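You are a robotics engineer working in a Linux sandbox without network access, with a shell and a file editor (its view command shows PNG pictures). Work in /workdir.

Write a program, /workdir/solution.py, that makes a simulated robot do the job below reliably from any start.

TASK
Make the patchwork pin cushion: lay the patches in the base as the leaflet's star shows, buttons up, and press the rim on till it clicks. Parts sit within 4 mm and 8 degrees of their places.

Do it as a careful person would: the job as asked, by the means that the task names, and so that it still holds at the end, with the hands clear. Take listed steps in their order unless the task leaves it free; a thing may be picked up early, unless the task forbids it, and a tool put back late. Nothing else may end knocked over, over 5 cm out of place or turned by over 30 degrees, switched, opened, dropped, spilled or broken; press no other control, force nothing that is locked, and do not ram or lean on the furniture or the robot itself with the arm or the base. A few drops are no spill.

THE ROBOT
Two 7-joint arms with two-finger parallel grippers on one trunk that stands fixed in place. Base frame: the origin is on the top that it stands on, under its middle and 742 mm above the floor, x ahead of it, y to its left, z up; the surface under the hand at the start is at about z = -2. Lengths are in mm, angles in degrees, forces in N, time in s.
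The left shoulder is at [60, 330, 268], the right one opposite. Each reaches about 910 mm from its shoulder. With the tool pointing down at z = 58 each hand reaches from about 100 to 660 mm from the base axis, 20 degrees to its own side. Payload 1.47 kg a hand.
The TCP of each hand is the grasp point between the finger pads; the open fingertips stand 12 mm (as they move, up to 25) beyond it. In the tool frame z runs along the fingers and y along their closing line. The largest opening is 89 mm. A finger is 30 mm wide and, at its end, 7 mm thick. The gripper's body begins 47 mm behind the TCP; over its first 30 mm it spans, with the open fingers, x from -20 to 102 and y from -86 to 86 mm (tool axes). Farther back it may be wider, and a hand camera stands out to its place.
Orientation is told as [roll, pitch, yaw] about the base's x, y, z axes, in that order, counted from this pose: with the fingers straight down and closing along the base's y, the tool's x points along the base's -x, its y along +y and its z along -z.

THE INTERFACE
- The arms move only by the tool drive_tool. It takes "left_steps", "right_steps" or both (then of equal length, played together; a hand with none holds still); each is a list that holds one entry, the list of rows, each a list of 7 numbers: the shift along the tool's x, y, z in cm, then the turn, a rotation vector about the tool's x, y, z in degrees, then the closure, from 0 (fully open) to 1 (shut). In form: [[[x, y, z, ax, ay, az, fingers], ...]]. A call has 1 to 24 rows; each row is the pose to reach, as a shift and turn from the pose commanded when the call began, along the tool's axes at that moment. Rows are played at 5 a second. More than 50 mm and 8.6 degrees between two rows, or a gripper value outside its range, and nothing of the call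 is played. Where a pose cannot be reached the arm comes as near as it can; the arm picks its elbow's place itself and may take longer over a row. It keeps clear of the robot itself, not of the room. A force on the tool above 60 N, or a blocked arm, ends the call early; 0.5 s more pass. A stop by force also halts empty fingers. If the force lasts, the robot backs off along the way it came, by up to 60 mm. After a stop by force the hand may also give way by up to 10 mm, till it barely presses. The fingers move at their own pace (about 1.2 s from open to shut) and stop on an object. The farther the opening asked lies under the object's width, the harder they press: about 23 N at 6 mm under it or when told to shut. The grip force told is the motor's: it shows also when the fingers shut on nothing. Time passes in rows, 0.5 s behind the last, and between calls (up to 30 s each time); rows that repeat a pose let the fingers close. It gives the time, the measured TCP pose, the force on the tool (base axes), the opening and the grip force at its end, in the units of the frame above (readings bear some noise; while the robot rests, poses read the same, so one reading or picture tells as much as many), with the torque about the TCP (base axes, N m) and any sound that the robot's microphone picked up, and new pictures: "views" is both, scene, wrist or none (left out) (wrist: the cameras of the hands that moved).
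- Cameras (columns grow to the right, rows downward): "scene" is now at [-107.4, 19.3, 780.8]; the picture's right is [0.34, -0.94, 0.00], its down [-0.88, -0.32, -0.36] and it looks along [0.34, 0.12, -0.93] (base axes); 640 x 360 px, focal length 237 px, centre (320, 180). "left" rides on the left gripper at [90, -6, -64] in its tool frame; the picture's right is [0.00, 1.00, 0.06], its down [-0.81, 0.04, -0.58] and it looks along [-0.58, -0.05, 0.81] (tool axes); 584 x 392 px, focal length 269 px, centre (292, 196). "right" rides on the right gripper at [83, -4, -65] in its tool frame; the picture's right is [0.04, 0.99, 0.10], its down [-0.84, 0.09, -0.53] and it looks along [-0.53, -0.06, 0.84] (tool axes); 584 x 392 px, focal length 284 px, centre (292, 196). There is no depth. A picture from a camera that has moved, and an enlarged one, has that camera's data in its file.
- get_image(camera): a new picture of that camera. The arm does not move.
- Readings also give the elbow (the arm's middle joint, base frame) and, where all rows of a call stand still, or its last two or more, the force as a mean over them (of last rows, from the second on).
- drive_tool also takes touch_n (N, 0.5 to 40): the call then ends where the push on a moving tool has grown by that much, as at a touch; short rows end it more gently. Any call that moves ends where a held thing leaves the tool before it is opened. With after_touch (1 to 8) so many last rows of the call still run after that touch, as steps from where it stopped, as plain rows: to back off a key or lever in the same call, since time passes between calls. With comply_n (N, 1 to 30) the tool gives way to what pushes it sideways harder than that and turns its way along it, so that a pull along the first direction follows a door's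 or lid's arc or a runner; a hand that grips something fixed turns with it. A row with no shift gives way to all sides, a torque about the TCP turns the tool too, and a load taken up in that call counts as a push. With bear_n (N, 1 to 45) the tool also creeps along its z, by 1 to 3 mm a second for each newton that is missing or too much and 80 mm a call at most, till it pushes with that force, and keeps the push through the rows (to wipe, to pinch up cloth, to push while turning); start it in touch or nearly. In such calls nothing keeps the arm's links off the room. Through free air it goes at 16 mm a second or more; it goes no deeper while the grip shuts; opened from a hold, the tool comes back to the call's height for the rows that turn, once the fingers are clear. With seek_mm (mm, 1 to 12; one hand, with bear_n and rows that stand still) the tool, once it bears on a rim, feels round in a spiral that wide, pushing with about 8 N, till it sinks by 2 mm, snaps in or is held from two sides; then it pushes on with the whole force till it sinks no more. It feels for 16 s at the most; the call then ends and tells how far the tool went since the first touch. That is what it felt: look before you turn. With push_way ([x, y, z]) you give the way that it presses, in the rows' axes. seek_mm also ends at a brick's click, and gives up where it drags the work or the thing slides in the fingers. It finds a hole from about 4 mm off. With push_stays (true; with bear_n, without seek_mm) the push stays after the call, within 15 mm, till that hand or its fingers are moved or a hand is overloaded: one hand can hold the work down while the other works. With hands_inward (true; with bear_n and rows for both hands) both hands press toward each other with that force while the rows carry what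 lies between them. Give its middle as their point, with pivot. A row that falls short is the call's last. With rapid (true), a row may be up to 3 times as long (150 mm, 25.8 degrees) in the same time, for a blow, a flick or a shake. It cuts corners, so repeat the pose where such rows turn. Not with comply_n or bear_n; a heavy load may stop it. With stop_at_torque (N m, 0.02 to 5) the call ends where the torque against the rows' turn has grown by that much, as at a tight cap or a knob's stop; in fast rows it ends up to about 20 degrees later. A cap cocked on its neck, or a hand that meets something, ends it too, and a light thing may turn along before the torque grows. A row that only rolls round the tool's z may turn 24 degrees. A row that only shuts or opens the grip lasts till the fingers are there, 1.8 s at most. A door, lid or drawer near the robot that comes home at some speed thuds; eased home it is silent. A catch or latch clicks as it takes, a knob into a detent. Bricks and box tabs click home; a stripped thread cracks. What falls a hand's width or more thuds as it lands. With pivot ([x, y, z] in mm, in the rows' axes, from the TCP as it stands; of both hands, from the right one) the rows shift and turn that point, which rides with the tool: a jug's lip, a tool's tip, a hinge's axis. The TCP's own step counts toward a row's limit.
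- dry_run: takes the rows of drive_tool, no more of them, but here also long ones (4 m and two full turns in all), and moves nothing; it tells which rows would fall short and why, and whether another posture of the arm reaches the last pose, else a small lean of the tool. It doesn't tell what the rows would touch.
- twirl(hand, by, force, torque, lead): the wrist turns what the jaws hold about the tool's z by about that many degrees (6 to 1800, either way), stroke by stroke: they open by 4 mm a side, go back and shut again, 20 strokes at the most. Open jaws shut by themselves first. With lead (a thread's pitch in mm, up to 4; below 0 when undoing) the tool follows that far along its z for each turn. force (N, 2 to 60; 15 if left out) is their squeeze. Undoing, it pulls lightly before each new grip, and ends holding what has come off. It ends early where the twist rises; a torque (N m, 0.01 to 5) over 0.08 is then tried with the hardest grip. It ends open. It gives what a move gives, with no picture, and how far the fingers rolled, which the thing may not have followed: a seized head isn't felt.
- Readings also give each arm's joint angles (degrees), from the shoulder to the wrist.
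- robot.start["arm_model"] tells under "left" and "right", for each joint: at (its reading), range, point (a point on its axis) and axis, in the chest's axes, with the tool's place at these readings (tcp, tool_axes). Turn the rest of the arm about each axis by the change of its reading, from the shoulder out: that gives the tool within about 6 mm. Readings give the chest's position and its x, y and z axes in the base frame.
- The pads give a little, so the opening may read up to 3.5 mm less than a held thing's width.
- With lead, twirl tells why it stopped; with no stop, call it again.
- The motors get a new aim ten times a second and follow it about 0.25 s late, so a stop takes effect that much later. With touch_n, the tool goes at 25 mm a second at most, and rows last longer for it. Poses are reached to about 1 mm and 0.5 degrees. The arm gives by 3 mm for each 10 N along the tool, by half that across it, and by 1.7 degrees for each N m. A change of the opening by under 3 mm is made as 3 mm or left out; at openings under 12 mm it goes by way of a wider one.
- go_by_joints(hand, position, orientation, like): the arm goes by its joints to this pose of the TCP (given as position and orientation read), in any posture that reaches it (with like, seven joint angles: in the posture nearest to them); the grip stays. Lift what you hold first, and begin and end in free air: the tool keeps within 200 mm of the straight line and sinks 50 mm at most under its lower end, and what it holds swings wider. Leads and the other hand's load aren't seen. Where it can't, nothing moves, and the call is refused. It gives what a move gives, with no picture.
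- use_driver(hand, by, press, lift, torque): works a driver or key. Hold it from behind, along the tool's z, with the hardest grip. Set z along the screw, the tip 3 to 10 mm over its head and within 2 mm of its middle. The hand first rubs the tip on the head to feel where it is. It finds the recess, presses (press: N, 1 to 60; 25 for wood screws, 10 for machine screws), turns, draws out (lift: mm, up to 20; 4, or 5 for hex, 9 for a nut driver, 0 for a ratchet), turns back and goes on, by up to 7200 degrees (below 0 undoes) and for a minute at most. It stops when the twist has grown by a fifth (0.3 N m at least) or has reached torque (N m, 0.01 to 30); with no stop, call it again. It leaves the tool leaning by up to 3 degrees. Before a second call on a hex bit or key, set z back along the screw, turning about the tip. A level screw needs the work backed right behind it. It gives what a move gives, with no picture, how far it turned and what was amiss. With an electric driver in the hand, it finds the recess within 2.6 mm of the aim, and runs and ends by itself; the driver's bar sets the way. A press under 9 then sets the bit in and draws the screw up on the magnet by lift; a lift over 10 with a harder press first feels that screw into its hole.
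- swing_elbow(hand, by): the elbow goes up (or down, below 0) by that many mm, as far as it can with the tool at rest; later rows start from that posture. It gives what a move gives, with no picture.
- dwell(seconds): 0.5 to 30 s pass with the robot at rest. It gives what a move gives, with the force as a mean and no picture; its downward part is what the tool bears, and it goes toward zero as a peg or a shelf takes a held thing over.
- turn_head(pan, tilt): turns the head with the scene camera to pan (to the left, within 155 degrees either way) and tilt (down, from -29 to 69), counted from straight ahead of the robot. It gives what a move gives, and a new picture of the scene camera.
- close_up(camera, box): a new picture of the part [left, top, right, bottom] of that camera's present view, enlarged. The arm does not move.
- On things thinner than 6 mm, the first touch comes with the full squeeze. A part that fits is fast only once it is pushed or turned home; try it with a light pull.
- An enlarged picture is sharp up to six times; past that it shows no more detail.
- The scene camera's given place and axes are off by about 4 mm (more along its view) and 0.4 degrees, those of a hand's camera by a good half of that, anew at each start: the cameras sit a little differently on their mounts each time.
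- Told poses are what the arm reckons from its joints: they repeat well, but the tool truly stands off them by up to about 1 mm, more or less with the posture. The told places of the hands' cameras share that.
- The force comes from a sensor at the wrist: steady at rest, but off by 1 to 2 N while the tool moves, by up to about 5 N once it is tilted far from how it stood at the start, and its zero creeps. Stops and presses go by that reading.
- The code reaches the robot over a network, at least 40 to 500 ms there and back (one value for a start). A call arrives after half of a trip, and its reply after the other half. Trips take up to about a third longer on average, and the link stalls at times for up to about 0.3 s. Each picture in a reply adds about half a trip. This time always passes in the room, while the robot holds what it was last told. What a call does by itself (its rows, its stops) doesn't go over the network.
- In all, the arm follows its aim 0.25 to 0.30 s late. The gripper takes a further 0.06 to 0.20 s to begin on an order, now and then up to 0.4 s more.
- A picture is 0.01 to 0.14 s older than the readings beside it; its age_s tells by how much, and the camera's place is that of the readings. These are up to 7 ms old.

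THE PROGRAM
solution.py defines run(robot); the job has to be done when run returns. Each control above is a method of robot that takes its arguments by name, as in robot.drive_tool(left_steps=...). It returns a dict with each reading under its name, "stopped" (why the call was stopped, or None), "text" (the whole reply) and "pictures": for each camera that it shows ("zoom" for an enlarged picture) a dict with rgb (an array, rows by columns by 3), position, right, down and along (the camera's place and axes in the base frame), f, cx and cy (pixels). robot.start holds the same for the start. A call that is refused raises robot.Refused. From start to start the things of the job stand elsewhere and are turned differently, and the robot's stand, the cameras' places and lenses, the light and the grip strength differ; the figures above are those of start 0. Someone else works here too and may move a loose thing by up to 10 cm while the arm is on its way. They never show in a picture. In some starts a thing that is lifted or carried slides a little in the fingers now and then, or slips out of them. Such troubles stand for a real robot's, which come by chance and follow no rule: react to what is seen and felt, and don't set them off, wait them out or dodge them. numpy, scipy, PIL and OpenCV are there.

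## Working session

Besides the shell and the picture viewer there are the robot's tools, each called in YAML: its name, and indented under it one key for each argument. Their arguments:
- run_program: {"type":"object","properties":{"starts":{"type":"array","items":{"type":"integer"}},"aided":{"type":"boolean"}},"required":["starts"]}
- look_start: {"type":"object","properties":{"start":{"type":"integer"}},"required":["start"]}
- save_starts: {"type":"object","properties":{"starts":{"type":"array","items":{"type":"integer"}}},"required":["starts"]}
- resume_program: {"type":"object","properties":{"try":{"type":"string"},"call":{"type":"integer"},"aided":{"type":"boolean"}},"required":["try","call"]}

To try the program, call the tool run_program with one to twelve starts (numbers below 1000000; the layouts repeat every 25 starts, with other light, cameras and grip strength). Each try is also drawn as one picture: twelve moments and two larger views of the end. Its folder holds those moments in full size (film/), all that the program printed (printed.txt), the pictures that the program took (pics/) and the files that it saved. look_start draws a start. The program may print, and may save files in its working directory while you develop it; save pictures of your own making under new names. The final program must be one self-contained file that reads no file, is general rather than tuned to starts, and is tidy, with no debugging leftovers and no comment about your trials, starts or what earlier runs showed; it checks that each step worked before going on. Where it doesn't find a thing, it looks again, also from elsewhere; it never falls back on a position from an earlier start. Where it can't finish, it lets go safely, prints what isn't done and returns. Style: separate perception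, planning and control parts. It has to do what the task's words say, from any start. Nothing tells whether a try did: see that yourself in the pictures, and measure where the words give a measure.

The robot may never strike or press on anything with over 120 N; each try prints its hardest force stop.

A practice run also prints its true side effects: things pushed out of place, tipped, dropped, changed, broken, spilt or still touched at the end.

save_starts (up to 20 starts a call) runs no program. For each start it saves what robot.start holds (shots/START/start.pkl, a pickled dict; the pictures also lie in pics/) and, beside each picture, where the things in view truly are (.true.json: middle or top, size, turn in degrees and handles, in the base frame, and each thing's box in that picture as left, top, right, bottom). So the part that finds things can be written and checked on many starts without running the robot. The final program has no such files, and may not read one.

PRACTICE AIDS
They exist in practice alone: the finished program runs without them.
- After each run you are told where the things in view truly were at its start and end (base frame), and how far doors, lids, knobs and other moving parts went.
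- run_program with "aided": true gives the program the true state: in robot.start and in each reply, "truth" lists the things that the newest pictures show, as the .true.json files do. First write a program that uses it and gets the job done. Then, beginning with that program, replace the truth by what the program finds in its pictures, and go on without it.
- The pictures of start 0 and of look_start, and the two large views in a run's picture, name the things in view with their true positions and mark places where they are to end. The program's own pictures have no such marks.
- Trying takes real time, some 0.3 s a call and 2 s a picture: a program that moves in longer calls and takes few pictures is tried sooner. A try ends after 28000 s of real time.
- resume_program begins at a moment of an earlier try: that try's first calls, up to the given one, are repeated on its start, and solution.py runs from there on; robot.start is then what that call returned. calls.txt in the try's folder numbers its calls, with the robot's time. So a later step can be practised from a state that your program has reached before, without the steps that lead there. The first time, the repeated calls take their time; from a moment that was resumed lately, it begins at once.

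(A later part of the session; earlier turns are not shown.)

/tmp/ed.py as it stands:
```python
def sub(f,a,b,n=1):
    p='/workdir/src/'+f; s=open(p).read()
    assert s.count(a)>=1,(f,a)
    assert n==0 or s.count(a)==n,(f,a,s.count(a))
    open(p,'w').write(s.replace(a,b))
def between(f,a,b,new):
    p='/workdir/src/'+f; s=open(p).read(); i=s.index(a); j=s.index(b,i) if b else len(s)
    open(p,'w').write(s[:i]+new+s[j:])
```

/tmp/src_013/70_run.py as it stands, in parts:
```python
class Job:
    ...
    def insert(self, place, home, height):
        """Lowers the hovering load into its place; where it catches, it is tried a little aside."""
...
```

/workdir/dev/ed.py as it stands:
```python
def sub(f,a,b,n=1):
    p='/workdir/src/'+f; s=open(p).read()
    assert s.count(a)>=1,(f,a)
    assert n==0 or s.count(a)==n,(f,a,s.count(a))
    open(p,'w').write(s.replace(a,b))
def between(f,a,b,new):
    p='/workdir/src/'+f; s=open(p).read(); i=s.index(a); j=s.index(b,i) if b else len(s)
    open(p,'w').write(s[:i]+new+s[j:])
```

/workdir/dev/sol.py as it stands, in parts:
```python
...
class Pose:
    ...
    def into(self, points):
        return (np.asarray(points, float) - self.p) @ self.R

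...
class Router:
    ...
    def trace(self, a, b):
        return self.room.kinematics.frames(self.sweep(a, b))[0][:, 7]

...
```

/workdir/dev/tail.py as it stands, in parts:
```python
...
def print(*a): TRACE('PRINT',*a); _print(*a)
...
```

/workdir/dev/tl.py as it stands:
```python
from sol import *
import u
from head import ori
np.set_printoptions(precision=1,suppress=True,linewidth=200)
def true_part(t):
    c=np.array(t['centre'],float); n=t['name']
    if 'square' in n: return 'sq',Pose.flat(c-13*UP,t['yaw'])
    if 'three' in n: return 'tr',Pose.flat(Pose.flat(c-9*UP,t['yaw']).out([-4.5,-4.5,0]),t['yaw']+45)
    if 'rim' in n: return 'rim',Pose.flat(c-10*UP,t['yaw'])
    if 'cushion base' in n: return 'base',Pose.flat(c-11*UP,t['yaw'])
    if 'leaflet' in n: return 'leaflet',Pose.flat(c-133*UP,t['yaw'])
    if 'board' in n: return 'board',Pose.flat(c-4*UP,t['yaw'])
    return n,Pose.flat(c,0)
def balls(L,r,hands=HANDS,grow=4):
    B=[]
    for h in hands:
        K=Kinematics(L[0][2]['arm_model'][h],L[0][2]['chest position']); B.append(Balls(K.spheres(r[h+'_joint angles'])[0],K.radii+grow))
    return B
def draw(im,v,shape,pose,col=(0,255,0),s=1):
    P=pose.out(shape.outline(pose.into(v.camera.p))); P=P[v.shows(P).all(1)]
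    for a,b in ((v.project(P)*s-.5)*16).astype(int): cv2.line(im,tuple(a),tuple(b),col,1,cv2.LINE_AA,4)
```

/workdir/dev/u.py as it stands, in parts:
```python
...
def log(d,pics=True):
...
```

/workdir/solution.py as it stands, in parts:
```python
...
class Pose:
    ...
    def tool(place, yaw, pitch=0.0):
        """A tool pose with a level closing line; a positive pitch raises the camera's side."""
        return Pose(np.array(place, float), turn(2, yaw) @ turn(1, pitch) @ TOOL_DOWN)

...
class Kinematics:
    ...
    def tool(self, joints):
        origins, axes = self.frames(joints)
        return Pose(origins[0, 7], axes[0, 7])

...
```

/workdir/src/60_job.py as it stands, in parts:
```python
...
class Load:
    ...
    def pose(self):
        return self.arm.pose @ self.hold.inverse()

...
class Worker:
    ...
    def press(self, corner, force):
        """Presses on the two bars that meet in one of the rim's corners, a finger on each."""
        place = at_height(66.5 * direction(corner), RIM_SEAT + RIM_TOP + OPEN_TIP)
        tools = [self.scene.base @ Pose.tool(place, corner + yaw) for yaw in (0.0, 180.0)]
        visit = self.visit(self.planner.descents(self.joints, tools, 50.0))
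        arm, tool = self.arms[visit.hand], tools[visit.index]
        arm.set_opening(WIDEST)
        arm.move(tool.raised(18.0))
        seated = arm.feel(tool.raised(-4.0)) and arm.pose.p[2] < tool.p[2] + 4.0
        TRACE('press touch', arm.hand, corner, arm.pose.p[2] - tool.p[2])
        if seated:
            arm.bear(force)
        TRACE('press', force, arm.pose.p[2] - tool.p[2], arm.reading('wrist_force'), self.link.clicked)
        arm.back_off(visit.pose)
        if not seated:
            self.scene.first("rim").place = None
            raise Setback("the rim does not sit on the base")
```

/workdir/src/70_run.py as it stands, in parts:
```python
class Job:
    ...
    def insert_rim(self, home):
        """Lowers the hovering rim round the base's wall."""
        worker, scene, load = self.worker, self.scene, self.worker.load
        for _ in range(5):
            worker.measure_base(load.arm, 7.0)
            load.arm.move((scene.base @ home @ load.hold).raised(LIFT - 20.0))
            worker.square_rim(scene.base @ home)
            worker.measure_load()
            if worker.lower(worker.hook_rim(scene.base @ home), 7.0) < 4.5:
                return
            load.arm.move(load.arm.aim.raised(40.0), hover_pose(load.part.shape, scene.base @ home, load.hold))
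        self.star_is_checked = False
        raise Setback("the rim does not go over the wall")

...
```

```bash
cd /workdir && grep -v " laid " runs/027*/trace.txt | cut -c1-170 | head -50
```

```text
#17 609s survey <350.4 70.6 -3.2 y26.6 t0.0> <350.6 69.8 -3.7 y26.7 t0.0> []
#21 634s base fit<543.2 -214.7 -2.6 y30.3 t0.0> s0.57 v0.81 <7.2 2.5 1.8 y0.1 t0.0>
#23 636s base fit<543.1 -214.6 -2.7 y30.3 t0.0> s0.71 v0.55 <-0.1 0.2 -0.0 y-0.0 t0.0>
#26 640s inspect rim <756.4 -1.6 -10.2 y80.5 t0.0> fit<756.2 3.0 -2.7 y80.6 t0.7> s0.77 v0.55
#29 646s gripped 22.0 28.2 <755.9 3.1 -2.7 y80.6 t0.7>
#32 652s base fit<541.4 -214.0 -1.4 y30.3 t0.0> s0.72 v0.53 <-1.1 1.3 1.3 y0.0 t0.0>
#35 659s lower <-0.2 1.3 -1.2 y0.0 t0.5> [ 0.  -0.9  3.4]
#37 661s load fit<535.7 -216.8 34.7 y-59.5 t0.5> s0.66 v0.33 <0.0 -0.2 0.8 y0.2 t0.6>
#40 667s hook 6.0 [ 2.8  3.9 -1.6]
#43 672s lower <0.4 -0.5 3.7 y0.1 t0.5> [ 0.7  2.4 -0.7]
#46 676s base fit<540.2 -217.2 9.3 y-59.8 t0.5> s0.73 v0.57 <-0.6 0.2 -4.0 y-0.2 t0.0>
#50 684s press touch right 135.0 3.3
#51 688s press 28.0 1.3 [-10.9  -2.3  27.6] False
#56 698s press touch right 315.0 2.7
#57 702s HEARD snap
#57 702s press 28.0 1.8 [-12.4  -2.1  28. ] True
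#62 709s base fit<542.0 -217.1 7.3 y-59.8 t0.9> s0.76 v0.91 <-2.0 4.5 -5.9 y-0.1 t0.0>
#62 709s final [True, True, True, True, True, True, True, True, True, True, True, True, True]
#64 713s PRINT The pin cushion is made.
```

```bash
cd /workdir && cat > /tmp/e.py <<'E'
import sys; sys.path.insert(0,'dev')
from ed import *
sub('60_job.py','arm.pose.p[2] < tool.p[2] + 4.0','arm.pose.p[2] < tool.p[2] + 5.5')
sub('70_run.py','7.0) < 4.5:','7.0) < 5.0:')
E
python /tmp/e.py; dev/build.sh dev; python -m pyflakes solution.py 2>/dev/null | head
```

```text
(no output)
```

run_program:
  starts: [5,14,16,17,18,19,20,21,22,23,24,7]
  aided: true

```text
start 5: the program ran to its end; ended at 625 s after 386 calls; force stops 0; side effects: none; picture: runs/028_start5/film.png
truly, at the start (base frame, mm): square patch middle [491.0, 289.0, 20.0], turned -92.0 degrees; square patch middle [310.0, 480.0, 20.0], turned -102.0 degrees; square patch middle [502.0, 373.0, 20.0], turned -93.0 degrees; square patch middle [109.0, -218.0, 12.0], turned -105.0 degrees; square patch middle [409.0, 466.0, 20.0], turned -101.0 degrees; three-cornered patch middle [296.0, 406.0, 16.0], turned -94.0 degrees; three-cornered patch middle [242.0, 20.0, 16.0], turned -96.0 degrees; three-cornered patch middle [508.0, 460.0, 16.0], turned -101.0 degrees; three-cornered patch middle [395.0, 393.0, 16.0], turned -93.0 degrees; three-cornered patch middle [290.0, 312.0, 16.0], turned 78.0 degrees; three-cornered patch middle [134.0, -82.0, 8.0], turned 11.0 degrees; three-cornered patch middle [229.0, 395.0, 8.0], turned -56.0 degrees; three-cornered patch middle [486.0, 199.0, 16.0], turned 86.0 degrees; cushion rim middle [429.0, -140.0, 17.0], turned 65.0 degrees; pin cushion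 leaflet middle [673.0, 196.0, 132.0], turned -94.0 degrees; weighted cushion base middle [327.0, 155.0, 18.0], turned -98.0 degrees
truly, at the end (base frame, mm): square patch middle [326.0, 154.0, 30.0], turned -98.0 degrees; square patch middle [271.0, 112.0, 30.0], turned 172.0 degrees; square patch middle [367.0, 99.0, 30.0], turned 172.0 degrees; square patch middle [285.0, 208.0, 30.0], turned 170.0 degrees; square patch middle [381.0, 196.0, 30.0], turned -99.0 degrees; three-cornered patch middle [326.0, 198.0, 26.0], turned -8.0 degrees; three-cornered patch middle [370.0, 155.0, 26.0], turned -98.0 degrees; three-cornered patch middle [283.0, 155.0, 26.0], turned 82.0 degrees; three-cornered patch middle [327.0, 110.0, 26.0], turned 172.0 degrees; three-cornered patch middle [341.0, 207.0, 26.0], turned 171.0 degrees; three-cornered patch middle [272.0, 167.0, 26.0], turned -98.0 degrees; three-cornered patch middle [311.0, 102.0, 26.0], turned -9.0 degrees; three-cornered patch middle [378.0, 139.0, 26.0], turned 82.0 degrees; cushion rim middle [326.0, 154.0, 27.0], turned -8.0 degrees
Setback: stopped in row 2 (right hand): the held thing left the tool; the commanded pose is now the measured one
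Setback: the place is out of reach
Setback: the place is out of reach
Setback: a cream patch slipped out of the fingers
Setback: a cream patch lies otherwise than planned for
The pin cushion is made.

start 14: the program ran to its end; ended at 1127 s after 596 calls; force stops 0; side effects: none; picture: runs/028_start14/film.png
truly, at the start (base frame, mm): square patch middle [347.0, -117.0, 16.0], turned 28.0 degrees; square patch middle [675.0, -431.0, 16.0], turned 100.0 degrees; square patch middle [457.0, -404.0, 16.0], turned 109.0 degrees; square patch middle [519.0, 260.0, 10.0], turned 141.0 degrees; square patch middle [578.0, -456.0, 16.0], turned 101.0 degrees; three-cornered patch middle [660.0, -358.0, 12.0], turned 108.0 degrees; three-cornered patch middle [566.0, 20.0, 12.0], turned 106.0 degrees; three-cornered patch middle [484.0, -487.0, 12.0], turned 101.0 degrees; three-cornered patch middle [564.0, -383.0, 12.0], turned 109.0 degrees; three-cornered patch middle [631.0, -268.0, 12.0], turned -80.0 degrees; three-cornered patch middle [631.0, 222.0, 4.0], turned 140.0 degrees; three-cornered patch middle [528.0, -295.0, 12.0], turned -78.0 degrees; three-cornered patch middle [407.0, -236.0, 12.0], turned -72.0 degrees; cushion rim middle [353.0, 80.0, 13.0], turned 129.0 degrees; weighted cushion base middle [538.0, -136.0, 14.0], turned 104.0 degrees; brown project board middle [494.0, -147.0, -1.0], turned 104.0 degrees
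truly, at the end (base frame, mm): square patch middle [562.0, -147.0, 26.0], turned 11.0 degrees; square patch middle [597.0, -87.0, 26.0], turned 102.0 degrees; square patch middle [522.0, -198.0, 26.0], turned 103.0 degrees; square patch middle [503.0, -110.0, 26.0], turned 103.0 degrees; square patch middle [618.0, -179.0, 26.0], turned 102.0 degrees; three-cornered patch middle [601.0, -129.0, 22.0], turned -78.0 degrees; three-cornered patch middle [545.0, -108.0, 22.0], turned 12.0 degrees; three-cornered patch middle [578.0, -189.0, 22.0], turned -168.0 degrees; three-cornered patch middle [523.0, -156.0, 30.0], turned 103.0 degrees; three-cornered patch middle [564.0, -198.0, 22.0], turned 12.0 degrees; three-cornered patch middle [614.0, -138.0, 22.0], turned 102.0 degrees; three-cornered patch middle [508.0, -151.0, 22.0], turned -78.0 degrees; three-cornered patch middle [558.0, -97.0, 22.0], turned -168.0 degrees; cushion rim middle [560.0, -145.0, 23.0], turned -78.0 degrees
Setback: the rim does not go over the wall
Setback: the rim does not go over the wall
Setback: the rim does not sit on the base
The pin cushion is made.

start 16: the program ran to its end; ended at 1150 s after 615 calls; force stops 0; side effects: none; picture: runs/028_start16/film.png
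truly, at the start (base frame, mm): square patch middle [420.0, -110.0, 17.0], turned 91.0 degrees; square patch middle [611.0, -291.0, 17.0], turned 81.0 degrees; square patch middle [413.0, -195.0, 17.0], turned 90.0 degrees; square patch middle [879.0, 373.0, 9.0], turned -18.0 degrees; square patch middle [512.0, -283.0, 17.0], turned 82.0 degrees; three-cornered patch middle [621.0, -217.0, 13.0], turned 89.0 degrees; three-cornered patch middle [716.0, 194.0, 5.0], turned -95.0 degrees; three-cornered patch middle [412.0, -282.0, 13.0], turned 82.0 degrees; three-cornered patch middle [521.0, -209.0, 13.0], turned 90.0 degrees; three-cornered patch middle [622.0, -122.0, 13.0], turned -99.0 degrees; three-cornered patch middle [765.0, 329.0, 5.0], turned -134.0 degrees; three-cornered patch middle [516.0, -114.0, 13.0], turned -97.0 degrees; three-cornered patch middle [420.0, -19.0, 13.0], turned -91.0 degrees; cushion rim middle [467.0, 316.0, 14.0], turned -99.0 degrees; pin cushion leaflet middle [237.0, -12.0, 129.0], turned 90.0 degrees; brown project board middle [532.0, 36.0, 0.0], turned 85.0 degrees
truly, at the end (base frame, mm): square patch middle [608.0, 1.0, 27.0], turned 75.0 degrees; square patch middle [573.0, 61.0, 27.0], turned 76.0 degrees; square patch middle [549.0, -33.0, 27.0], turned 76.0 degrees; square patch middle [667.0, 38.0, 27.0], turned -104.0 degrees; square patch middle [644.0, -56.0, 27.0], turned 76.0 degrees; three-cornered patch middle [609.0, 46.0, 23.0], turned -14.0 degrees; three-cornered patch middle [651.0, -1.0, 23.0], turned -104.0 degrees; three-cornered patch middle [607.0, -43.0, 23.0], turned 166.0 degrees; three-cornered patch middle [563.0, 3.0, 23.0], turned 75.0 degrees; three-cornered patch middle [657.0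, -20.0, 23.0], turned 76.0 degrees; three-cornered patch middle [628.0, 50.0, 23.0], turned 166.0 degrees; three-cornered patch middle [559.0, 25.0, 23.0], turned -104.0 degrees; three-cornered patch middle [585.0, -48.0, 23.0], turned -14.0 degrees; cushion rim middle [608.0, 2.0, 24.0], turned -14.0 degrees
Setback: stopped in row 5 (left hand): the held thing left the tool; the commanded pose is now the measured one
Setback: a blue patch slipped out of the fingers
Setback: stopped in row 9 (left hand): the held thing left the tool; the commanded pose is now the measured one
Setback: a blue patch slipped out of the fingers
Setback: the rim does not go over the wall
Setback: the rim does not go over the wall
Setback: the rim does not go over the wall
The pin cushion is made.

start 17: the program ran to its end; ended at 634 s after 392 calls; force stops 0; side effects: none; picture: runs/028_start17/film.png
truly, at the start (base frame, mm): square patch middle [385.0, 263.0, 12.0], turned -87.0 degrees; square patch middle [189.0, 438.0, 12.0], turned -97.0 degrees; square patch middle [389.0, 348.0, 12.0], turned -88.0 degrees; square patch middle [29.0, -155.0, 4.0], turned 16.0 degrees; square patch middle [288.0, 433.0, 12.0], turned -96.0 degrees; three-cornered patch middle [181.0, 364.0, 8.0], turned -89.0 degrees; three-cornered patch middle [159.0, -25.0, 8.0], turned -91.0 degrees; three-cornered patch middle [388.0, 435.0, 8.0], turned -96.0 degrees; three-cornered patch middle [281.0, 359.0, 8.0], turned -88.0 degrees; three-cornered patch middle [183.0, 269.0, 8.0], turned 83.0 degrees; three-cornered patch middle [4.0, -233.0, 0.0], turned -102.0 degrees; three-cornered patch middle [289.0, 265.0, 8.0], turned 85.0 degrees; three-cornered patch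 middle [388.0, 173.0, 8.0], turned 91.0 degrees; cushion rim middle [310.0, -216.0, 9.0], turned -7.0 degrees; pin cushion leaflet middle [552.0, 144.0, 123.0], turned -90.0 degrees; brown project board middle [278.0, 113.0, -5.0], turned -93.0 degrees
truly, at the end (base frame, mm): square patch middle [229.0, 112.0, 22.0], turned -93.0 degrees; square patch middle [184.0, 164.0, 22.0], turned -3.0 degrees; square patch middle [276.0, 62.0, 22.0], turned -93.0 degrees; square patch middle [281.0, 160.0, 22.0], turned -93.0 degrees; square patch middle [179.0, 67.0, 22.0], turned 177.0 degrees; three-cornered patch middle [187.0, 108.0, 18.0], turned 87.0 degrees; three-cornered patch middle [274.0, 118.0, 18.0], turned -93.0 degrees; three-cornered patch middle [234.0, 69.0, 18.0], turned 177.0 degrees; three-cornered patch middle [225.0, 156.0, 18.0], turned -3.0 degrees; three-cornered patch middle [284.0, 103.0, 18.0], turned 87.0 degrees; three-cornered patch middle [220.0, 60.0, 18.0], turned -3.0 degrees; three-cornered patch middle [241.0, 167.0, 18.0], turned 176.0 degrees; three-cornered patch middle [178.0, 123.0, 18.0], turned -95.0 degrees; cushion rim middle [230.0, 113.0, 19.0], turned -3.0 degrees
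The pin cushion is made.

start 18: the program ran to its end; ended at 179 s after 107 calls; force stops 0; side effects: patch blue3 is still touched; picture: runs/028_start18/film.png
truly, at the start (base frame, mm): square patch middle [459.0, 330.0, 16.0], turned -85.0 degrees; square patch middle [258.0, 500.0, 16.0], turned -95.0 degrees; square patch middle [461.0, 415.0, 16.0], turned -86.0 degrees; square patch middle [15.0, -206.0, 8.0], turned -106.0 degrees; square patch middle [358.0, 498.0, 16.0], turned -94.0 degrees; three-cornered patch middle [252.0, 425.0, 12.0], turned -87.0 degrees; three-cornered patch middle [241.0, 36.0, 12.0], turned -89.0 degrees; three-cornered patch middle [458.0, 502.0, 12.0], turned -94.0 degrees; three-cornered patch middle [352.0, 423.0, 12.0], turned -86.0 degrees; three-cornered patch middle [257.0, 331.0, 12.0], turned 85.0 degrees; three-cornered patch middle [126.0, -178.0, 4.0], turned 21.0 degrees; three-cornered patch middle [363.0, 329.0, 12.0], turned 87.0 degrees; three-cornered patch middle [464.0, 240.0, 12.0], turned 93.0 degrees; cushion rim middle [406.0, -111.0, 13.0], turned -82.0 degrees; weighted cushion base middle [311.0, 179.0, 15.0], turned -91.0 degrees; brown project board middle [356.0, 178.0, 0.0], turned -91.0 degrees
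truly, at the end (base frame, mm): square patch middle [459.0, 330.0, 16.0], turned -85.0 degrees; square patch middle [261.0, 131.0, 26.0], turned 179.0 degrees; square patch middle [359.0, 129.0, 26.0], turned 179.0 degrees; square patch middle [246.0, 153.0, 101.0], turned -173.0 degrees; square patch middle [360.0, 226.0, 26.0], turned 179.0 degrees; three-cornered patch middle [252.0, 425.0, 12.0], turned -87.0 degrees; three-cornered patch middle [241.0, 36.0, 12.0], turned -89.0 degrees; three-cornered patch middle [458.0, 502.0, 12.0], turned -94.0 degrees; three-cornered patch middle [352.0, 423.0, 12.0], turned -86.0 degrees; three-cornered patch middle [257.0, 331.0, 12.0], turned 85.0 degrees; three-cornered patch middle [126.0, -178.0, 4.0], turned 21.0 degrees; three-cornered patch middle [363.0, 329.0, 12.0], turned 87.0 degrees; three-cornered patch middle [464.0, 240.0, 12.0], turned 93.0 degrees; cushion rim middle [406.0, -111.0, 13.0], turned -82.0 degrees; weighted cushion base middle [311.0, 179.0, 15.0], turned -91.0 degrees; brown project board middle [356.0, 178.0, 0.0], turned -91.0 degrees
Setback: go_by_joints was refused: it found no way there; nothing moved
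Setback: the place is out of reach
Setback: the place is out of reach
Setback: the place is out of reach
Setback: the place is out of reach
Setback: the place is out of reach
Setback: the place is out of reach
Setback: the place is out of reach
Setback: the place is out of reach
Setback: the place is out of reach
Setback: the place is out of reach
Setback: the place is out of reach
Setback: the place is out of reach
Not done: the rim has not clicked; parts not laid: 1 x blue, 4 x red, 4 x cream, 1 x yellow, 1 x rim.

start 19: the program ran to its end; ended at 955 s after 483 calls; force stops 0; side effects: none; picture: runs/028_start19/film.png
truly, at the start (base frame, mm): square patch middle [429.0, 34.0, 20.0], turned -70.0 degrees; square patch middle [191.0, 145.0, 20.0], turned -80.0 degrees; square patch middle [409.0, 117.0, 20.0], turned -71.0 degrees; square patch middle [288.0, 169.0, 20.0], turned -79.0 degrees; three-cornered patch middle [205.0, 72.0, 16.0], turned -72.0 degrees; three-cornered patch middle [296.0, -307.0, 16.0], turned -74.0 degrees; three-cornered patch middle [383.0, 200.0, 16.0], turned -79.0 degrees; three-cornered patch middle [302.0, 96.0, 16.0], turned -71.0 degrees; three-cornered patch middle [233.0, -18.0, 16.0], turned 100.0 degrees; three-cornered patch middle [337.0, 8.0, 16.0], turned 102.0 degrees; three-cornered patch middle [458.0, -52.0, 16.0], turned 108.0 degrees; cushion rim middle [535.0, -413.0, 17.0], turned 82.0 degrees; pin cushion leaflet middle [617.0, 14.0, 132.0], turned -73.0 degrees; brown project board middle [369.0, -140.0, 3.0], turned -76.0 degrees; weighted cushion base middle [326.0, -151.0, 18.0], turned -76.0 degrees
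truly, at the end (base frame, mm): square patch middle [330.0, -164.0, 30.0], turned -76.0 degrees; square patch middle [293.0, -221.0, 30.0], turned -76.0 degrees; square patch middle [365.0, -106.0, 30.0], turned -76.0 degrees; square patch middle [271.0, -129.0, 30.0], turned 14.0 degrees; square patch middle [388.0, -200.0, 30.0], turned -77.0 degrees; three-cornered patch middle [313.0, -124.0, 26.0], turned 14.0 degrees; three-cornered patch middle [347.0, -202.0, 26.0], turned -167.0 degrees; three-cornered patch middle [290.0, -180.0, 26.0], turned 104.0 degrees; three-cornered patch middle [372.0, -148.0, 26.0], turned -76.0 degrees; three-cornered patch middle [384.0, -159.0, 26.0], turned 103.0 degrees; three-cornered patch middle [335.0, -214.0, 26.0], turned 13.0 degrees; three-cornered patch middle [323.0, -110.0, 26.0], turned -166.0 degrees; three-cornered patch middle [275.0, -170.0, 26.0], turned -76.0 degrees; cushion rim middle [330.0, -165.0, 27.0], turned 14.0 degrees
Setback: stopped in row 1 (left hand): the held thing left the tool; the commanded pose is now the measured one
Setback: the rim does not click
Setback: the rim does not click
The pin cushion is made.

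start 20: the program ran to its end; ended at 568 s after 366 calls; force stops 0; side effects: none; picture: runs/028_start20/film.png
truly, at the start (base frame, mm): square patch middle [467.0, 19.0, 12.0], turned -42.0 degrees; square patch middle [206.0, 420.0, 12.0], turned -87.0 degrees; square patch middle [419.0, 367.0, 12.0], turned -78.0 degrees; square patch middle [111.0, -150.0, 4.0], turned 54.0 degrees; square patch middle [305.0, 433.0, 12.0], turned -86.0 degrees; three-cornered patch middle [211.0, 346.0, 8.0], turned -79.0 degrees; three-cornered patch middle [258.0, -41.0, 8.0], turned -81.0 degrees; three-cornered patch middle [403.0, 452.0, 8.0], turned -86.0 degrees; three-cornered patch middle [310.0, 358.0, 8.0], turned -78.0 degrees; three-cornered patch middle [229.0, 253.0, 8.0], turned 93.0 degrees; three-cornered patch middle [116.0, -233.0, 0.0], turned -86.0 degrees; three-cornered patch middle [335.0, 267.0, 8.0], turned 95.0 degrees; three-cornered patch middle [448.0, 193.0, 8.0], turned 101.0 degrees; cushion rim middle [482.0, -165.0, 9.0], turned 30.0 degrees; weighted cushion base middle [306.0, 110.0, 10.0], turned -83.0 degrees; brown project board middle [350.0, 116.0, -5.0], turned -83.0 degrees
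truly, at the end (base frame, mm): square patch middle [306.0, 109.0, 22.0], turned 7.0 degrees; square patch middle [251.0, 151.0, 22.0], turned 6.0 degrees; square patch middle [360.0, 66.0, 22.0], turned -83.0 degrees; square patch middle [263.0, 54.0, 22.0], turned 97.0 degrees; square patch middle [347.0, 163.0, 22.0], turned -83.0 degrees; three-cornered patch middle [293.0, 151.0, 18.0], turned 7.0 degrees; three-cornered patch middle [348.0, 122.0, 18.0], turned -83.0 degrees; three-cornered patch middle [263.0, 97.0, 18.0], turned 97.0 degrees; three-cornered patch middle [318.0, 67.0, 18.0], turned -173.0 degrees; three-cornered patch middle [305.0, 163.0, 18.0], turned -173.0 degrees; three-cornered patch middle [250.0, 109.0, 18.0], turned -83.0 degrees; three-cornered patch middle [359.0, 108.0, 18.0], turned 97.0 degrees; three-cornered patch middle [304.0, 54.0, 18.0], turned 7.0 degrees; cushion rim middle [305.0, 109.0, 19.0], turned 7.0 degrees
Setback: a blue patch is not where it was seen
The pin cushion is made.

start 21: the program ran to its end; ended at 544 s after 351 calls; force stops 0; side effects: none; picture: runs/028_start21/film.png
truly, at the start (base frame, mm): square patch middle [407.0, 334.0, 16.0], turned -75.0 degrees; square patch middle [393.0, 418.0, 16.0], turned -76.0 degrees; square patch middle [69.0, -145.0, 8.0], turned -113.0 degrees; square patch middle [277.0, 479.0, 16.0], turned -84.0 degrees; three-cornered patch middle [248.0, 4.0, 11.0], turned -79.0 degrees; three-cornered patch middle [374.0, 502.0, 11.0], turned -84.0 degrees; three-cornered patch middle [285.0, 405.0, 11.0], turned -76.0 degrees; three-cornered patch middle [208.0, 297.0, 11.0], turned 95.0 degrees; three-cornered patch middle [272.0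, -90.0, 11.0], turned 102.0 degrees; three-cornered patch middle [313.0, 315.0, 11.0], turned 97.0 degrees; three-cornered patch middle [429.0, 246.0, 11.0], turned 103.0 degrees; cushion rim middle [447.0, -190.0, 12.0], turned 7.0 degrees; pin cushion leaflet middle [587.0, 328.0, 127.0], turned -84.0 degrees; brown project board middle [334.0, 164.0, -1.0], turned -81.0 degrees; weighted cushion base middle [290.0, 157.0, 14.0], turned -81.0 degrees; teal t-shirt middle [737.0, -154.0, 22.0], its own corners (two of the hem, then the upper outer ends) [[672.0, -147.0, -4.0], [715.0, -228.0, -4.0], [749.0, -250.0, -4.0], [680.0, -81.0, -4.0]], the middle of its top edge [839.0, -159.0, -4.0], 20% lying open
truly, at the end (base frame, mm): square patch middle [290.0, 156.0, 26.0], turned -171.0 degrees; square patch middle [330.0, 212.0, 26.0], turned -81.0 degrees; square patch middle [346.0, 115.0, 26.0], turned -171.0 degrees; square patch middle [234.0, 196.0, 26.0], turned -171.0 degrees; square patch middle [249.0, 100.0, 26.0], turned -171.0 degrees; three-cornered patch middle [276.0, 197.0, 21.0], turned 9.0 degrees; three-cornered patch middle [332.0, 170.0, 21.0], turned -81.0 degrees; three-cornered patch middle [248.0, 143.0, 21.0], turned 99.0 degrees; three-cornered patch middle [304.0, 113.0, 21.0], turned -171.0 degrees; three-cornered patch middle [344.0, 157.0, 21.0], turned 100.0 degrees; three-cornered patch middle [235.0, 155.0, 21.0], turned -82.0 degrees; three-cornered patch middle [290.0, 102.0, 21.0], turned 9.0 degrees; three-cornered patch middle [289.0, 210.0, 21.0], turned -172.0 degrees; cushion rim middle [290.0, 156.0, 22.0], turned 9.0 degrees
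The pin cushion is made.

start 22: the program ran to its end; ended at 626 s after 409 calls; force stops 0; side effects: none; picture: runs/028_start22/film.png
truly, at the start (base frame, mm): square patch middle [435.0, 235.0, 20.0], turned -83.0 degrees; square patch middle [228.0, 397.0, 20.0], turned -93.0 degrees; square patch middle [434.0, 320.0, 20.0], turned -84.0 degrees; square patch middle [205.0, -322.0, 14.0], turned -30.0 degrees; square patch middle [328.0, 398.0, 20.0], turned -92.0 degrees; three-cornered patch middle [225.0, 322.0, 16.0], turned -85.0 degrees; three-cornered patch middle [228.0, -68.0, 16.0], turned -87.0 degrees; three-cornered patch middle [428.0, 406.0, 16.0], turned -92.0 degrees; three-cornered patch middle [325.0, 324.0, 16.0], turned -84.0 degrees; three-cornered patch middle [233.0, 228.0, 16.0], turned 87.0 degrees; three-cornered patch middle [141.0, -244.0, 8.0], turned -98.0 degrees; three-cornered patch middle [339.0, 230.0, 16.0], turned 89.0 degrees; three-cornered patch middle [444.0, 144.0, 16.0], turned 95.0 degrees; cushion rim middle [432.0, -243.0, 17.0], turned 120.0 degrees; brown project board middle [338.0, 78.0, 3.0], turned -89.0 degrees; pin cushion leaflet middle [625.0, 148.0, 132.0], turned -92.0 degrees
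truly, at the end (base frame, mm): square patch middle [294.0, 78.0, 30.0], turned -89.0 degrees; square patch middle [243.0, 126.0, 30.0], turned 1.0 degrees; square patch middle [342.0, 30.0, 30.0], turned -90.0 degrees; square patch middle [244.0, 28.0, 30.0], turned -89.0 degrees; square patch middle [340.0, 127.0, 30.0], turned -89.0 degrees; three-cornered patch middle [250.0, 70.0, 26.0], turned 91.0 degrees; three-cornered patch middle [337.0, 86.0, 26.0], turned -89.0 degrees; three-cornered patch middle [300.0, 35.0, 26.0], turned -179.0 degrees; three-cornered patch middle [286.0, 121.0, 26.0], turned 1.0 degrees; three-cornered patch middle [298.0, 133.0, 26.0], turned -178.0 degrees; three-cornered patch middle [238.0, 83.0, 26.0], turned -87.0 degrees; three-cornered patch middle [346.0, 71.0, 26.0], turned 91.0 degrees; three-cornered patch middle [286.0, 24.0, 26.0], turned 1.0 degrees; cushion rim middle [432.0, -243.0, 16.0], turned 120.0 degrees
Setback: stopped in row 5 (right hand): the held thing left the tool; the commanded pose is now the measured one
Setback: a blue patch slipped out of the fingers
Setback: a blue patch lies otherwise than planned for
Setback: the fingers did not come down on the rim as they should
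Setback: the fingers did not come down on the rim as they should
Setback: the fingers did not come down on the rim as they should
Setback: the fingers did not come down on the rim as they should
Setback: the fingers did not come down on the rim as they should
Setback: the fingers did not come down on the rim as they should
Setback: the fingers did not come down on the rim as they should
Setback: the fingers did not come down on the rim as they should
Setback: the fingers did not come down on the rim as they should
Setback: the fingers did not come down on the rim as they should
Not done: the rim has not clicked; parts not laid: 1 x rim.

start 23: the program ran to its end; ended at 535 s after 338 calls; force stops 0; side effects: none; picture: runs/028_start23/film.png
truly, at the start (base frame, mm): square patch middle [507.0, 232.0, 11.0], turned -94.0 degrees; square patch middle [334.0, 430.0, 11.0], turned -104.0 degrees; square patch middle [522.0, 315.0, 11.0], turned -95.0 degrees; square patch middle [158.0, -195.0, 6.0], turned -66.0 degrees; square patch middle [433.0, 413.0, 11.0], turned -103.0 degrees; three-cornered patch middle [317.0, 357.0, 7.0], turned -96.0 degrees; three-cornered patch middle [247.0, -26.0, 7.0], turned -98.0 degrees; three-cornered patch middle [532.0, 402.0, 7.0], turned -103.0 degrees; three-cornered patch middle [416.0, 340.0, 7.0], turned -95.0 degrees; three-cornered patch middle [307.0, 263.0, 7.0], turned 76.0 degrees; three-cornered patch middle [90.0, -105.0, -1.0], turned -166.0 degrees; three-cornered patch middle [412.0, 245.0, 7.0], turned 78.0 degrees; three-cornered patch middle [498.0, 141.0, 7.0], turned 84.0 degrees; cushion rim middle [418.0, -175.0, 8.0], turned 94.0 degrees; weighted cushion base middle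 [337.0, 104.0, 10.0], turned -100.0 degrees; brown project board middle [382.0, 97.0, -5.0], turned -100.0 degrees
truly, at the end (base frame, mm): square patch middle [336.0, 103.0, 21.0], turned -10.0 degrees; square patch middle [375.0, 46.0, 21.0], turned 170.0 degrees; square patch middle [392.0, 142.0, 21.0], turned -100.0 degrees; square patch middle [296.0, 158.0, 21.0], turned -100.0 degrees; square patch middle [279.0, 64.0, 21.0], turned 170.0 degrees; three-cornered patch middle [335.0, 147.0, 17.0], turned -10.0 degrees; three-cornered patch middle [379.0, 102.0, 17.0], turned -100.0 degrees; three-cornered patch middle [291.0, 104.0, 17.0], turned 80.0 degrees; three-cornered patch middle [334.0, 59.0, 17.0], turned 170.0 degrees; three-cornered patch middle [352.0, 154.0, 17.0], turned 170.0 degrees; three-cornered patch middle [282.0, 118.0, 17.0], turned -100.0 degrees; three-cornered patch middle [386.0, 86.0, 17.0], turned 80.0 degrees; three-cornered patch middle [318.0, 50.0, 17.0], turned -10.0 degrees; cushion rim middle [335.0, 103.0, 18.0], turned -10.0 degrees
Setback: a blue patch lies otherwise than planned for
The pin cushion is made.

start 24: the program ran to its end; ended at 547 s after 305 calls; force stops 0; side effects: none; picture: runs/028_start24/film.png
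truly, at the start (base frame, mm): square patch middle [418.0, 265.0, 11.0], turned -74.0 degrees; square patch middle [187.0, 392.0, 11.0], turned -84.0 degrees; square patch middle [403.0, 349.0, 11.0], turned -75.0 degrees; square patch middle [219.0, -169.0, 5.0], turned -7.0 degrees; square patch middle [286.0, 409.0, 11.0], turned -83.0 degrees; three-cornered patch middle [197.0, 318.0, 7.0], turned -76.0 degrees; three-cornered patch middle [188.0, -8.0, -1.0], turned -32.0 degrees; three-cornered patch middle [382.0, 433.0, 7.0], turned -83.0 degrees; three-cornered patch middle [295.0, 335.0, 7.0], turned -75.0 degrees; three-cornered patch middle [219.0, 226.0, 7.0], turned 96.0 degrees; three-cornered patch middle [163.0, -344.0, -1.0], turned -119.0 degrees; three-cornered patch middle [324.0, 245.0, 7.0], turned 98.0 degrees; cushion rim middle [499.0, -211.0, 7.0], turned -52.0 degrees; weighted cushion base middle [303.0, 87.0, 9.0], turned -80.0 degrees; brown project board middle [347.0, 95.0, -6.0], turned -80.0 degrees; pin cushion leaflet middle [593.0, 225.0, 123.0], turned -79.0 degrees
truly, at the end (base frame, mm): square patch middle [418.0, 265.0, 11.0], turned -74.0 degrees; square patch middle [247.0, 125.0, 21.0], turned 7.0 degrees; square patch middle [359.0, 48.0, 21.0], turned -80.0 degrees; square patch middle [264.0, 31.0, 21.0], turned 100.0 degrees; square patch middle [342.0, 144.0, 21.0], turned -80.0 degrees; three-cornered patch middle [288.0, 124.0, 17.0], turned 7.0 degrees; three-cornered patch middle [317.0, 51.0, 17.0], turned -170.0 degrees; three-cornered patch middle [266.0, 73.0, 17.0], turned 99.0 degrees; three-cornered patch middle [338.0, 101.0, 17.0], turned -82.0 degrees; three-cornered patch middle [300.0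, 142.0, 17.0], turned -169.0 degrees; three-cornered patch middle [163.0, -344.0, -1.0], turned -119.0 degrees; three-cornered patch middle [357.0, 89.0, 17.0], turned 100.0 degrees; cushion rim middle [499.0, -211.0, 7.0], turned -52.0 degrees; weighted cushion base middle [303.0, 87.0, 9.0], turned -80.0 degrees
Setback: stopped in row 7 (left hand): the held thing left the tool; the commanded pose is now the measured one
Setback: a blue patch slipped out of the fingers
Setback: the right arm fell short
Setback: the right arm fell short
Setback: the right arm fell short
Setback: the right arm fell short
Setback: the right arm fell short
Setback: the right arm fell short
Setback: the right arm fell short
Setback: the right arm fell short
Setback: the right arm fell short
Setback: the right arm fell short
Setback: the right arm fell short
Setback: the right arm fell short
Setback: the right arm fell short
Not done: the rim has not clicked; parts not laid: 2 x cream, 1 x yellow, 1 x rim.

start 7: the program ran to its end; ended at 899 s after 459 calls; force stops 1, the hardest at 74 N; side effects: none; picture: runs/028_start7/film.png
truly, at the start (base frame, mm): square patch middle [407.0, -120.0, 19.0], turned 90.0 degrees; square patch middle [595.0, -305.0, 19.0], turned 80.0 degrees; square patch middle [399.0, -205.0, 19.0], turned 89.0 degrees; square patch middle [887.0, 228.0, 11.0], turned -53.0 degrees; square patch middle [495.0, -295.0, 19.0], turned 81.0 degrees; three-cornered patch middle [606.0, -231.0, 15.0], turned 88.0 degrees; three-cornered patch middle [648.0, 157.0, 15.0], turned 86.0 degrees; three-cornered patch middle [396.0, -292.0, 15.0], turned 81.0 degrees; three-cornered patch middle [507.0, -221.0, 15.0], turned 89.0 degrees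; three-cornered patch middle [680.0, -121.0, 7.0], turned 126.0 degrees; three-cornered patch middle [770.0, 274.0, 7.0], turned -74.0 degrees; three-cornered patch middle [504.0, -126.0, 15.0], turned -98.0 degrees; three-cornered patch middle [410.0, -30.0, 15.0], turned -92.0 degrees; cushion rim middle [478.0, 371.0, 15.0], turned -93.0 degrees; pin cushion leaflet middle [240.0, -73.0, 131.0], turned 85.0 degrees; brown project board middle [522.0, 24.0, 2.0], turned 84.0 degrees
truly, at the end (base frame, mm): square patch middle [587.0, -3.0, 29.0], turned 84.0 degrees; square patch middle [544.0, 53.0, 29.0], turned 83.0 degrees; square patch middle [629.0, -52.0, 29.0], turned 83.0 degrees; square patch middle [640.0, 42.0, 29.0], turned 173.0 degrees; square patch middle [533.0, -41.0, 29.0], turned 83.0 degrees; three-cornered patch middle [630.0, 2.0, 25.0], turned -97.0 degrees; three-cornered patch middle [586.0, 39.0, 25.0], turned -5.0 degrees; three-cornered patch middle [589.0, -45.0, 25.0], turned 174.0 degrees; three-cornered patch middle [543.0, 0.0, 25.0], turned 84.0 degrees; three-cornered patch middle [640.0, -11.0, 25.0], turned 83.0 degrees; three-cornered patch middle [598.0, 52.0, 25.0], turned 173.0 degrees; three-cornered patch middle [533.0, 13.0, 25.0], turned -97.0 degrees; three-cornered patch middle [573.0, -51.0, 25.0], turned -6.0 degrees; cushion rim middle [587.0, -1.0, 26.0], turned -7.0 degrees
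Setback: the rim is not where it was seen
Setback: the rim does not go over the wall
The pin cushion is made.
```

```bash
cd /workdir && cat > dev/rim.sh <<'E'
# rim.sh run [n] : the rim part of traces
for d in runs/$1*; do echo "== $d"; sed -n '/inspect rim/,$p' $d/trace.txt | grep -E "inspect rim|lower|hook|press|PRINT|STOP" | head -${2:-8} | sed -E 's/ [0-9]+s / /; s/inspect rim <[^>]*>/insp/; s/lower <[^ ]* [^ ]* ([^ ]*) [^>]*>/low \1/; s/ +/ /g' | cut -c1-90 | tr '\n' '|'; echo; done
E
bash dev/rim.sh 028 8
```

```text
== runs/028_start14
#296 insp fit<353.1 79.3 3.2 y38.8 t0.7> s0.80 v0.47|#305 low 3.2 [0.2 1.1 1.5]|#310 hook 6.0 [0. 1.5 0.9]|#313 low 5.5 [1.2 1.2 0. ]|#318 low 4.3 [0.4 0.8 0.2]|#323 hook 6.0 [-0.8 2.7 -0.4]|#326 low 8.4 [0. 2.5 0.2]|#331 low 2.9 [0.5 0.9 0.3]|
== runs/028_start16
#321 insp fit<466.4 316.9 3.4 y81.2 t0.5> s0.75 v0.63|#330 low -1.7 [0.1 0.2 3.2]|#335 hook 6.0 [-4.7 3.5 1.3]|#338 low 5.4 [-3.1 1.2 1.3]|#343 low -1.4 [-0.3 0.2 1.3]|#348 hook 6.0 [-5.3 3.9 2. ]|#351 low 6.5 [-0.3 0.7 0. ]|#356 low -2.4 [-0.2 -0.3 0.9]|
== runs/028_start17
#346 insp fit<310.1 -216.8 -1.9 y83.0 t0.1> s0.77 v0.67|#355 low -0.8 [-1.1 -1.6 4.4]|#360 hook 6.0 [ 2.2 2.6 -1.2]|#363 low 2.0 [ 0.8 0.6 -1.2]|#370 press touch right 135.0 0.9|#371 press 28.0 -1.2 [-5. -7.2 27.6] False|#372 STOP drive_tool stopped in row 4 (right hand): the held thing left the tool; the comm|#376 press touch right 315.0 1.7|
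== runs/028_start18

== runs/028_start19
#342 insp fit<531.9 -412.1 6.2 y81.6 t2.0> s0.49 v0.67|#351 low 0.6 [0.3 0.1 0.7]|#356 hook 6.0 [ 1.9 3.6 -0.4]|#359 low 2.8 [3.2 1.4 0.2]|#370 press touch left 135.0 3.0|#371 press 28.0 1.7 [-5.6 10. 28.9] False|#376 press touch left 315.0 2.8|#377 press 28.0 1.5 [-6.8 9.9 28.7] False|
== runs/028_start20
#328 insp fit<482.3 -165.0 -2.2 y30.5 t0.2> s0.78 v0.59|#337 low -1.3 [0.8 0.2 3. ]|#342 hook 6.0 [ 2.5 4.8 -1.7]|#345 low 3.4 [ 2.2 3.4 -1.9]|#352 press touch right 45.0 0.5|#353 press 28.0 -1.7 [-5.9 -9.1 28.6] False|#354 STOP drive_tool stopped in row 5 (right hand): the held thing left the tool; the comm|#358 press touch right 225.0 0.4|
== runs/028_start21
#313 insp fit<447.4 -189.5 0.9 y6.2 t0.2> s0.68 v0.76|#322 low -1.6 [ 0.2 -0.9 1.2]|#327 hook 6.0 [ 1.8 3.7 -1. ]|#330 low 4.8 [ 1.4 2.8 -2.2]|#337 press touch right 45.0 1.2|#338 press 28.0 -0.1 [ -4.7 -10.4 25.1] False|#343 press touch right 225.0 0.0|#344 press 28.0 0.0 [ -4.8 -13. 29.1] True|
== runs/028_start22
#349 insp fit<429.0 -243.3 -14.5 y29.6 t3.8> s0.51 v0.71|#352 PRINT Setback: the fingers did not come down on the rim as they should|#355 insp fit<428.7 -240.3 -14.7 y29.5 t4.7> s0.55 v0.72|#358 PRINT Setback: the fingers did not come down on the rim as they should|#361 insp fit<428.2 -241.1 -14.7 y29.6 t4.6> s0.56 v0.75|#364 PRINT Setback: the fingers did not come down on the rim as they should|#367 insp fit<428.0 -240.5 -14.8 y29.6 t4.5> s0.56 v0.72|#370 PRINT Setback: the fingers did not come down on the rim as they should|
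== runs/028_start23
#297 insp fit<417.4 -176.1 -2.6 y3.5 t0.2> s0.73 v0.66|#306 low -1.7 [-1.1 0.5 2.3]|#311 hook 6.0 [ 2.9 3.7 -0.7]|#314 low 4.8 [1.2 2.6 0.4]|#324 press touch right 135.0 1.5|#325 press 28.0 -0.2 [-6.3 -9.4 27.6] False|#330 press touch right 315.0 0.3|#331 press 28.0 -0.5 [ -8.8 -11.3 27.7] True|
== runs/028_start24

== runs/028_start5
#345 insp fit<429.1 -138.8 6.7 y65.1 t0.7> s0.68 v0.68|#354 low 0.9 [ 0.1 -0.8 0.5]|#359 hook 6.0 [ 3. 2.6 -0.4]|#362 low 3.6 [ 1.8 -0.6 -0.7]|#372 press touch right 135.0 1.5|#373 press 28.0 -0.2 [-5.5 -9.5 28. ] False|#378 press touch right 315.0 0.3|#379 press 28.0 -0.5 [ -7.1 -10.9 27.9] True|
== runs/028_start7
#297 insp fit<499.1 385.2 -14.2 y88.0 t1.3> s0.38 v0.75|#297 PRINT Setback: the rim is not where it was seen|#302 insp fit<477.7 370.4 4.3 y87.1 t2.5> s0.75 v0.72|#311 low -1.9 [-0.1 -0.1 2. ]|#316 hook 6.0 [-4.5 4.4 0.8]|#319 low 6.3 [-0.5 0.1 -0.3]|#324 low -1.9 [-0.4 -0.3 0.9]|#329 hook 6.0 [-2.7 4.5 1.8]|
```

```bash
cd /workdir && bash dev/rim.sh 028_start19 50; bash dev/rim.sh 028_start7 60 | cut -c600-; grep STOP runs/028_start7/trace.txt | cut -c1-200; cat > dev/up.py <<'E'
# up.py run : first calls at which a patch in the base is seen raised/moved with hands empty
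import sys; sys.path.insert(0,'/workdir/dev')
from tl import *
L=u.log('/workdir/runs/'+sys.argv[1],False); b=None; last=None
for i,(n,kw,r) in enumerate(L):
    T=r.get('truth') or []; b=dict(map(true_part,T)).get('base',b)
    if b is None: continue
    o=[(t['name'][:2],b.into(t['centre']).round().tolist(),t['size'][2]) for t in T if 'patch' in t['name'] and np.abs(b.into(t['centre'])[:2]).max()<90 and 12.5<b.into(true_part(t)[1].p)[2]<28]
    if o and o!=last: print(i,o); last=o
E
python dev/up.py 028_start14 | head -5
```

```text
== runs/028_start19
#342 insp fit<531.9 -412.1 6.2 y81.6 t2.0> s0.49 v0.67|#351 low 0.6 [0.3 0.1 0.7]|#356 hook 6.0 [ 1.9 3.6 -0.4]|#359 low 2.8 [3.2 1.4 0.2]|#370 press touch left 135.0 3.0|#371 press 28.0 1.7 [-5.6 10. 28.9] False|#376 press touch left 315.0 2.8|#377 press 28.0 1.5 [-6.8 9.9 28.7] False|#382 press touch left 45.0 2.9|#383 press 42.0 1.1 [-7.3 12.2 41.5] False|#388 press touch left 225.0 2.8|#389 press 42.0 0.9 [-5.6 14.6 41.6] False|#394 press touch left 135.0 3.2|#395 press 45.0 1.2 [-9.8 16.8 44.8] False|#400 press touch left 315.0 2.8|#401 press 45.0 0.8 [-11.9 16.2 44.2] False|#403 PRINT Setback: the rim does not click|#407 press touch left 135.0 3.1|#408 press 28.0 1.5 [-6.3 11.1 27.7] False|#413 press touch left 315.0 2.6|#414 press 28.0 1.3 [-7. 10.6 28.8] False|#419 press touch left 45.0 2.9|#420 press 42.0 1.0 [-7.5 12.7 41.4] False|#425 press touch left 225.0 3.0|#426 press 42.0 1.1 [-5.9 14.8 41.4] False|#431 press touch left 135.0 3.1|#432 press 45.0 1.3 [-10. 16. 44.6] False|#437 press touch left 315.0 2.6|#438 press 45.0 0.9 [-11.8 15.2 45.1] False|#440 PRINT Setback: the rim does not click|#444 press touch left 135.0 3.2|#445 press 28.0 1.5 [-5. 9.2 28.4] False|#450 press touch left 315.0 2.6|#451 press 28.0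 1.5 [-6.8 8.2 27.8] False|#456 press touch left 45.0 3.1|#457 press 42.0 1.0 [-7.6 13.2 41.6] False|#462 press touch left 225.0 4.1|#463 press 42.0 1.5 [-5.4 14.6 40.9] False|#468 press touch left 135.0 2.9|#469 press 45.0 1.0 [-10.4 16.6 45.6] False|#474 press touch left 315.0 2.6|#475 press 45.0 0.2 [-12.5 16.3 44.8] True|#483 PRINT The pin cushion is made.|

in row 3 (left hand): the force on the tool passed its limit |#371 low 9.3 [-1.2 -0.6 3.7]|#372 PRINT Setback: the rim does not go over the wall|#376 low 0.8 [-0.3 -0.2 -0.1]|#383 insp fit<477.5 368.1 4.3 y87.1 t2.6> s0.74 v0.74|#392 low -2.3 [-0.2 -0.5 0.9]|#397 hook 6.0 [-5.1 4.6 1.7]|#400 low 5.1 [-0.6 0. -0.3]|#405 low -1.9 [-0.5 -0.4 1.4]|#410 hook 6.0 [-5. 4.4 1.2]|#413 low 6.3 [-3.3 2.5 -0.1]|#418 low -2.8 [-0.3 -0.7 1.1]|#423 hook 6.0 [-4.8 4.4 0.8]|#426 low 4.2 [-2.7 1.9 -0.9]|#433 press touch left 135.0 -0.2|#434 press 28.0 -1.4 [-8.8 5.1 26.7] False|#439 press touch left 315.0 -0.5|#440 press 28.0 -1.9 [-12. 4.7 27.8] False|#445 press touch left 45.0 -0.0|#446 press 42.0 -1.8 [-16.7 9.3 40.9] False|#451 press touch left 225.0 -1.7|#452 press 42.0 -2.8 [-18.9 12.8 41.8] True|#459 PRINT The pin cushion is made.|
#371 708s STOP drive_tool stopped in row 3 (left hand): the force on the tool passed its limit at 74 N (the readings are from after the stop); the commanded pose is now the measured one
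37 [('sq', [-45.0, 45.0, 40.0], 26.0)]
119 [('th', [44.0, 6.0, 36.0], 26.0)]
157 [('th', [7.0, -44.0, 36.0], 26.0)]
470 [('th', [-4.0, 39.0, 27.0], 26.0)]
505 [('th', [-3.0, 39.0, 27.0], 26.0)]
```

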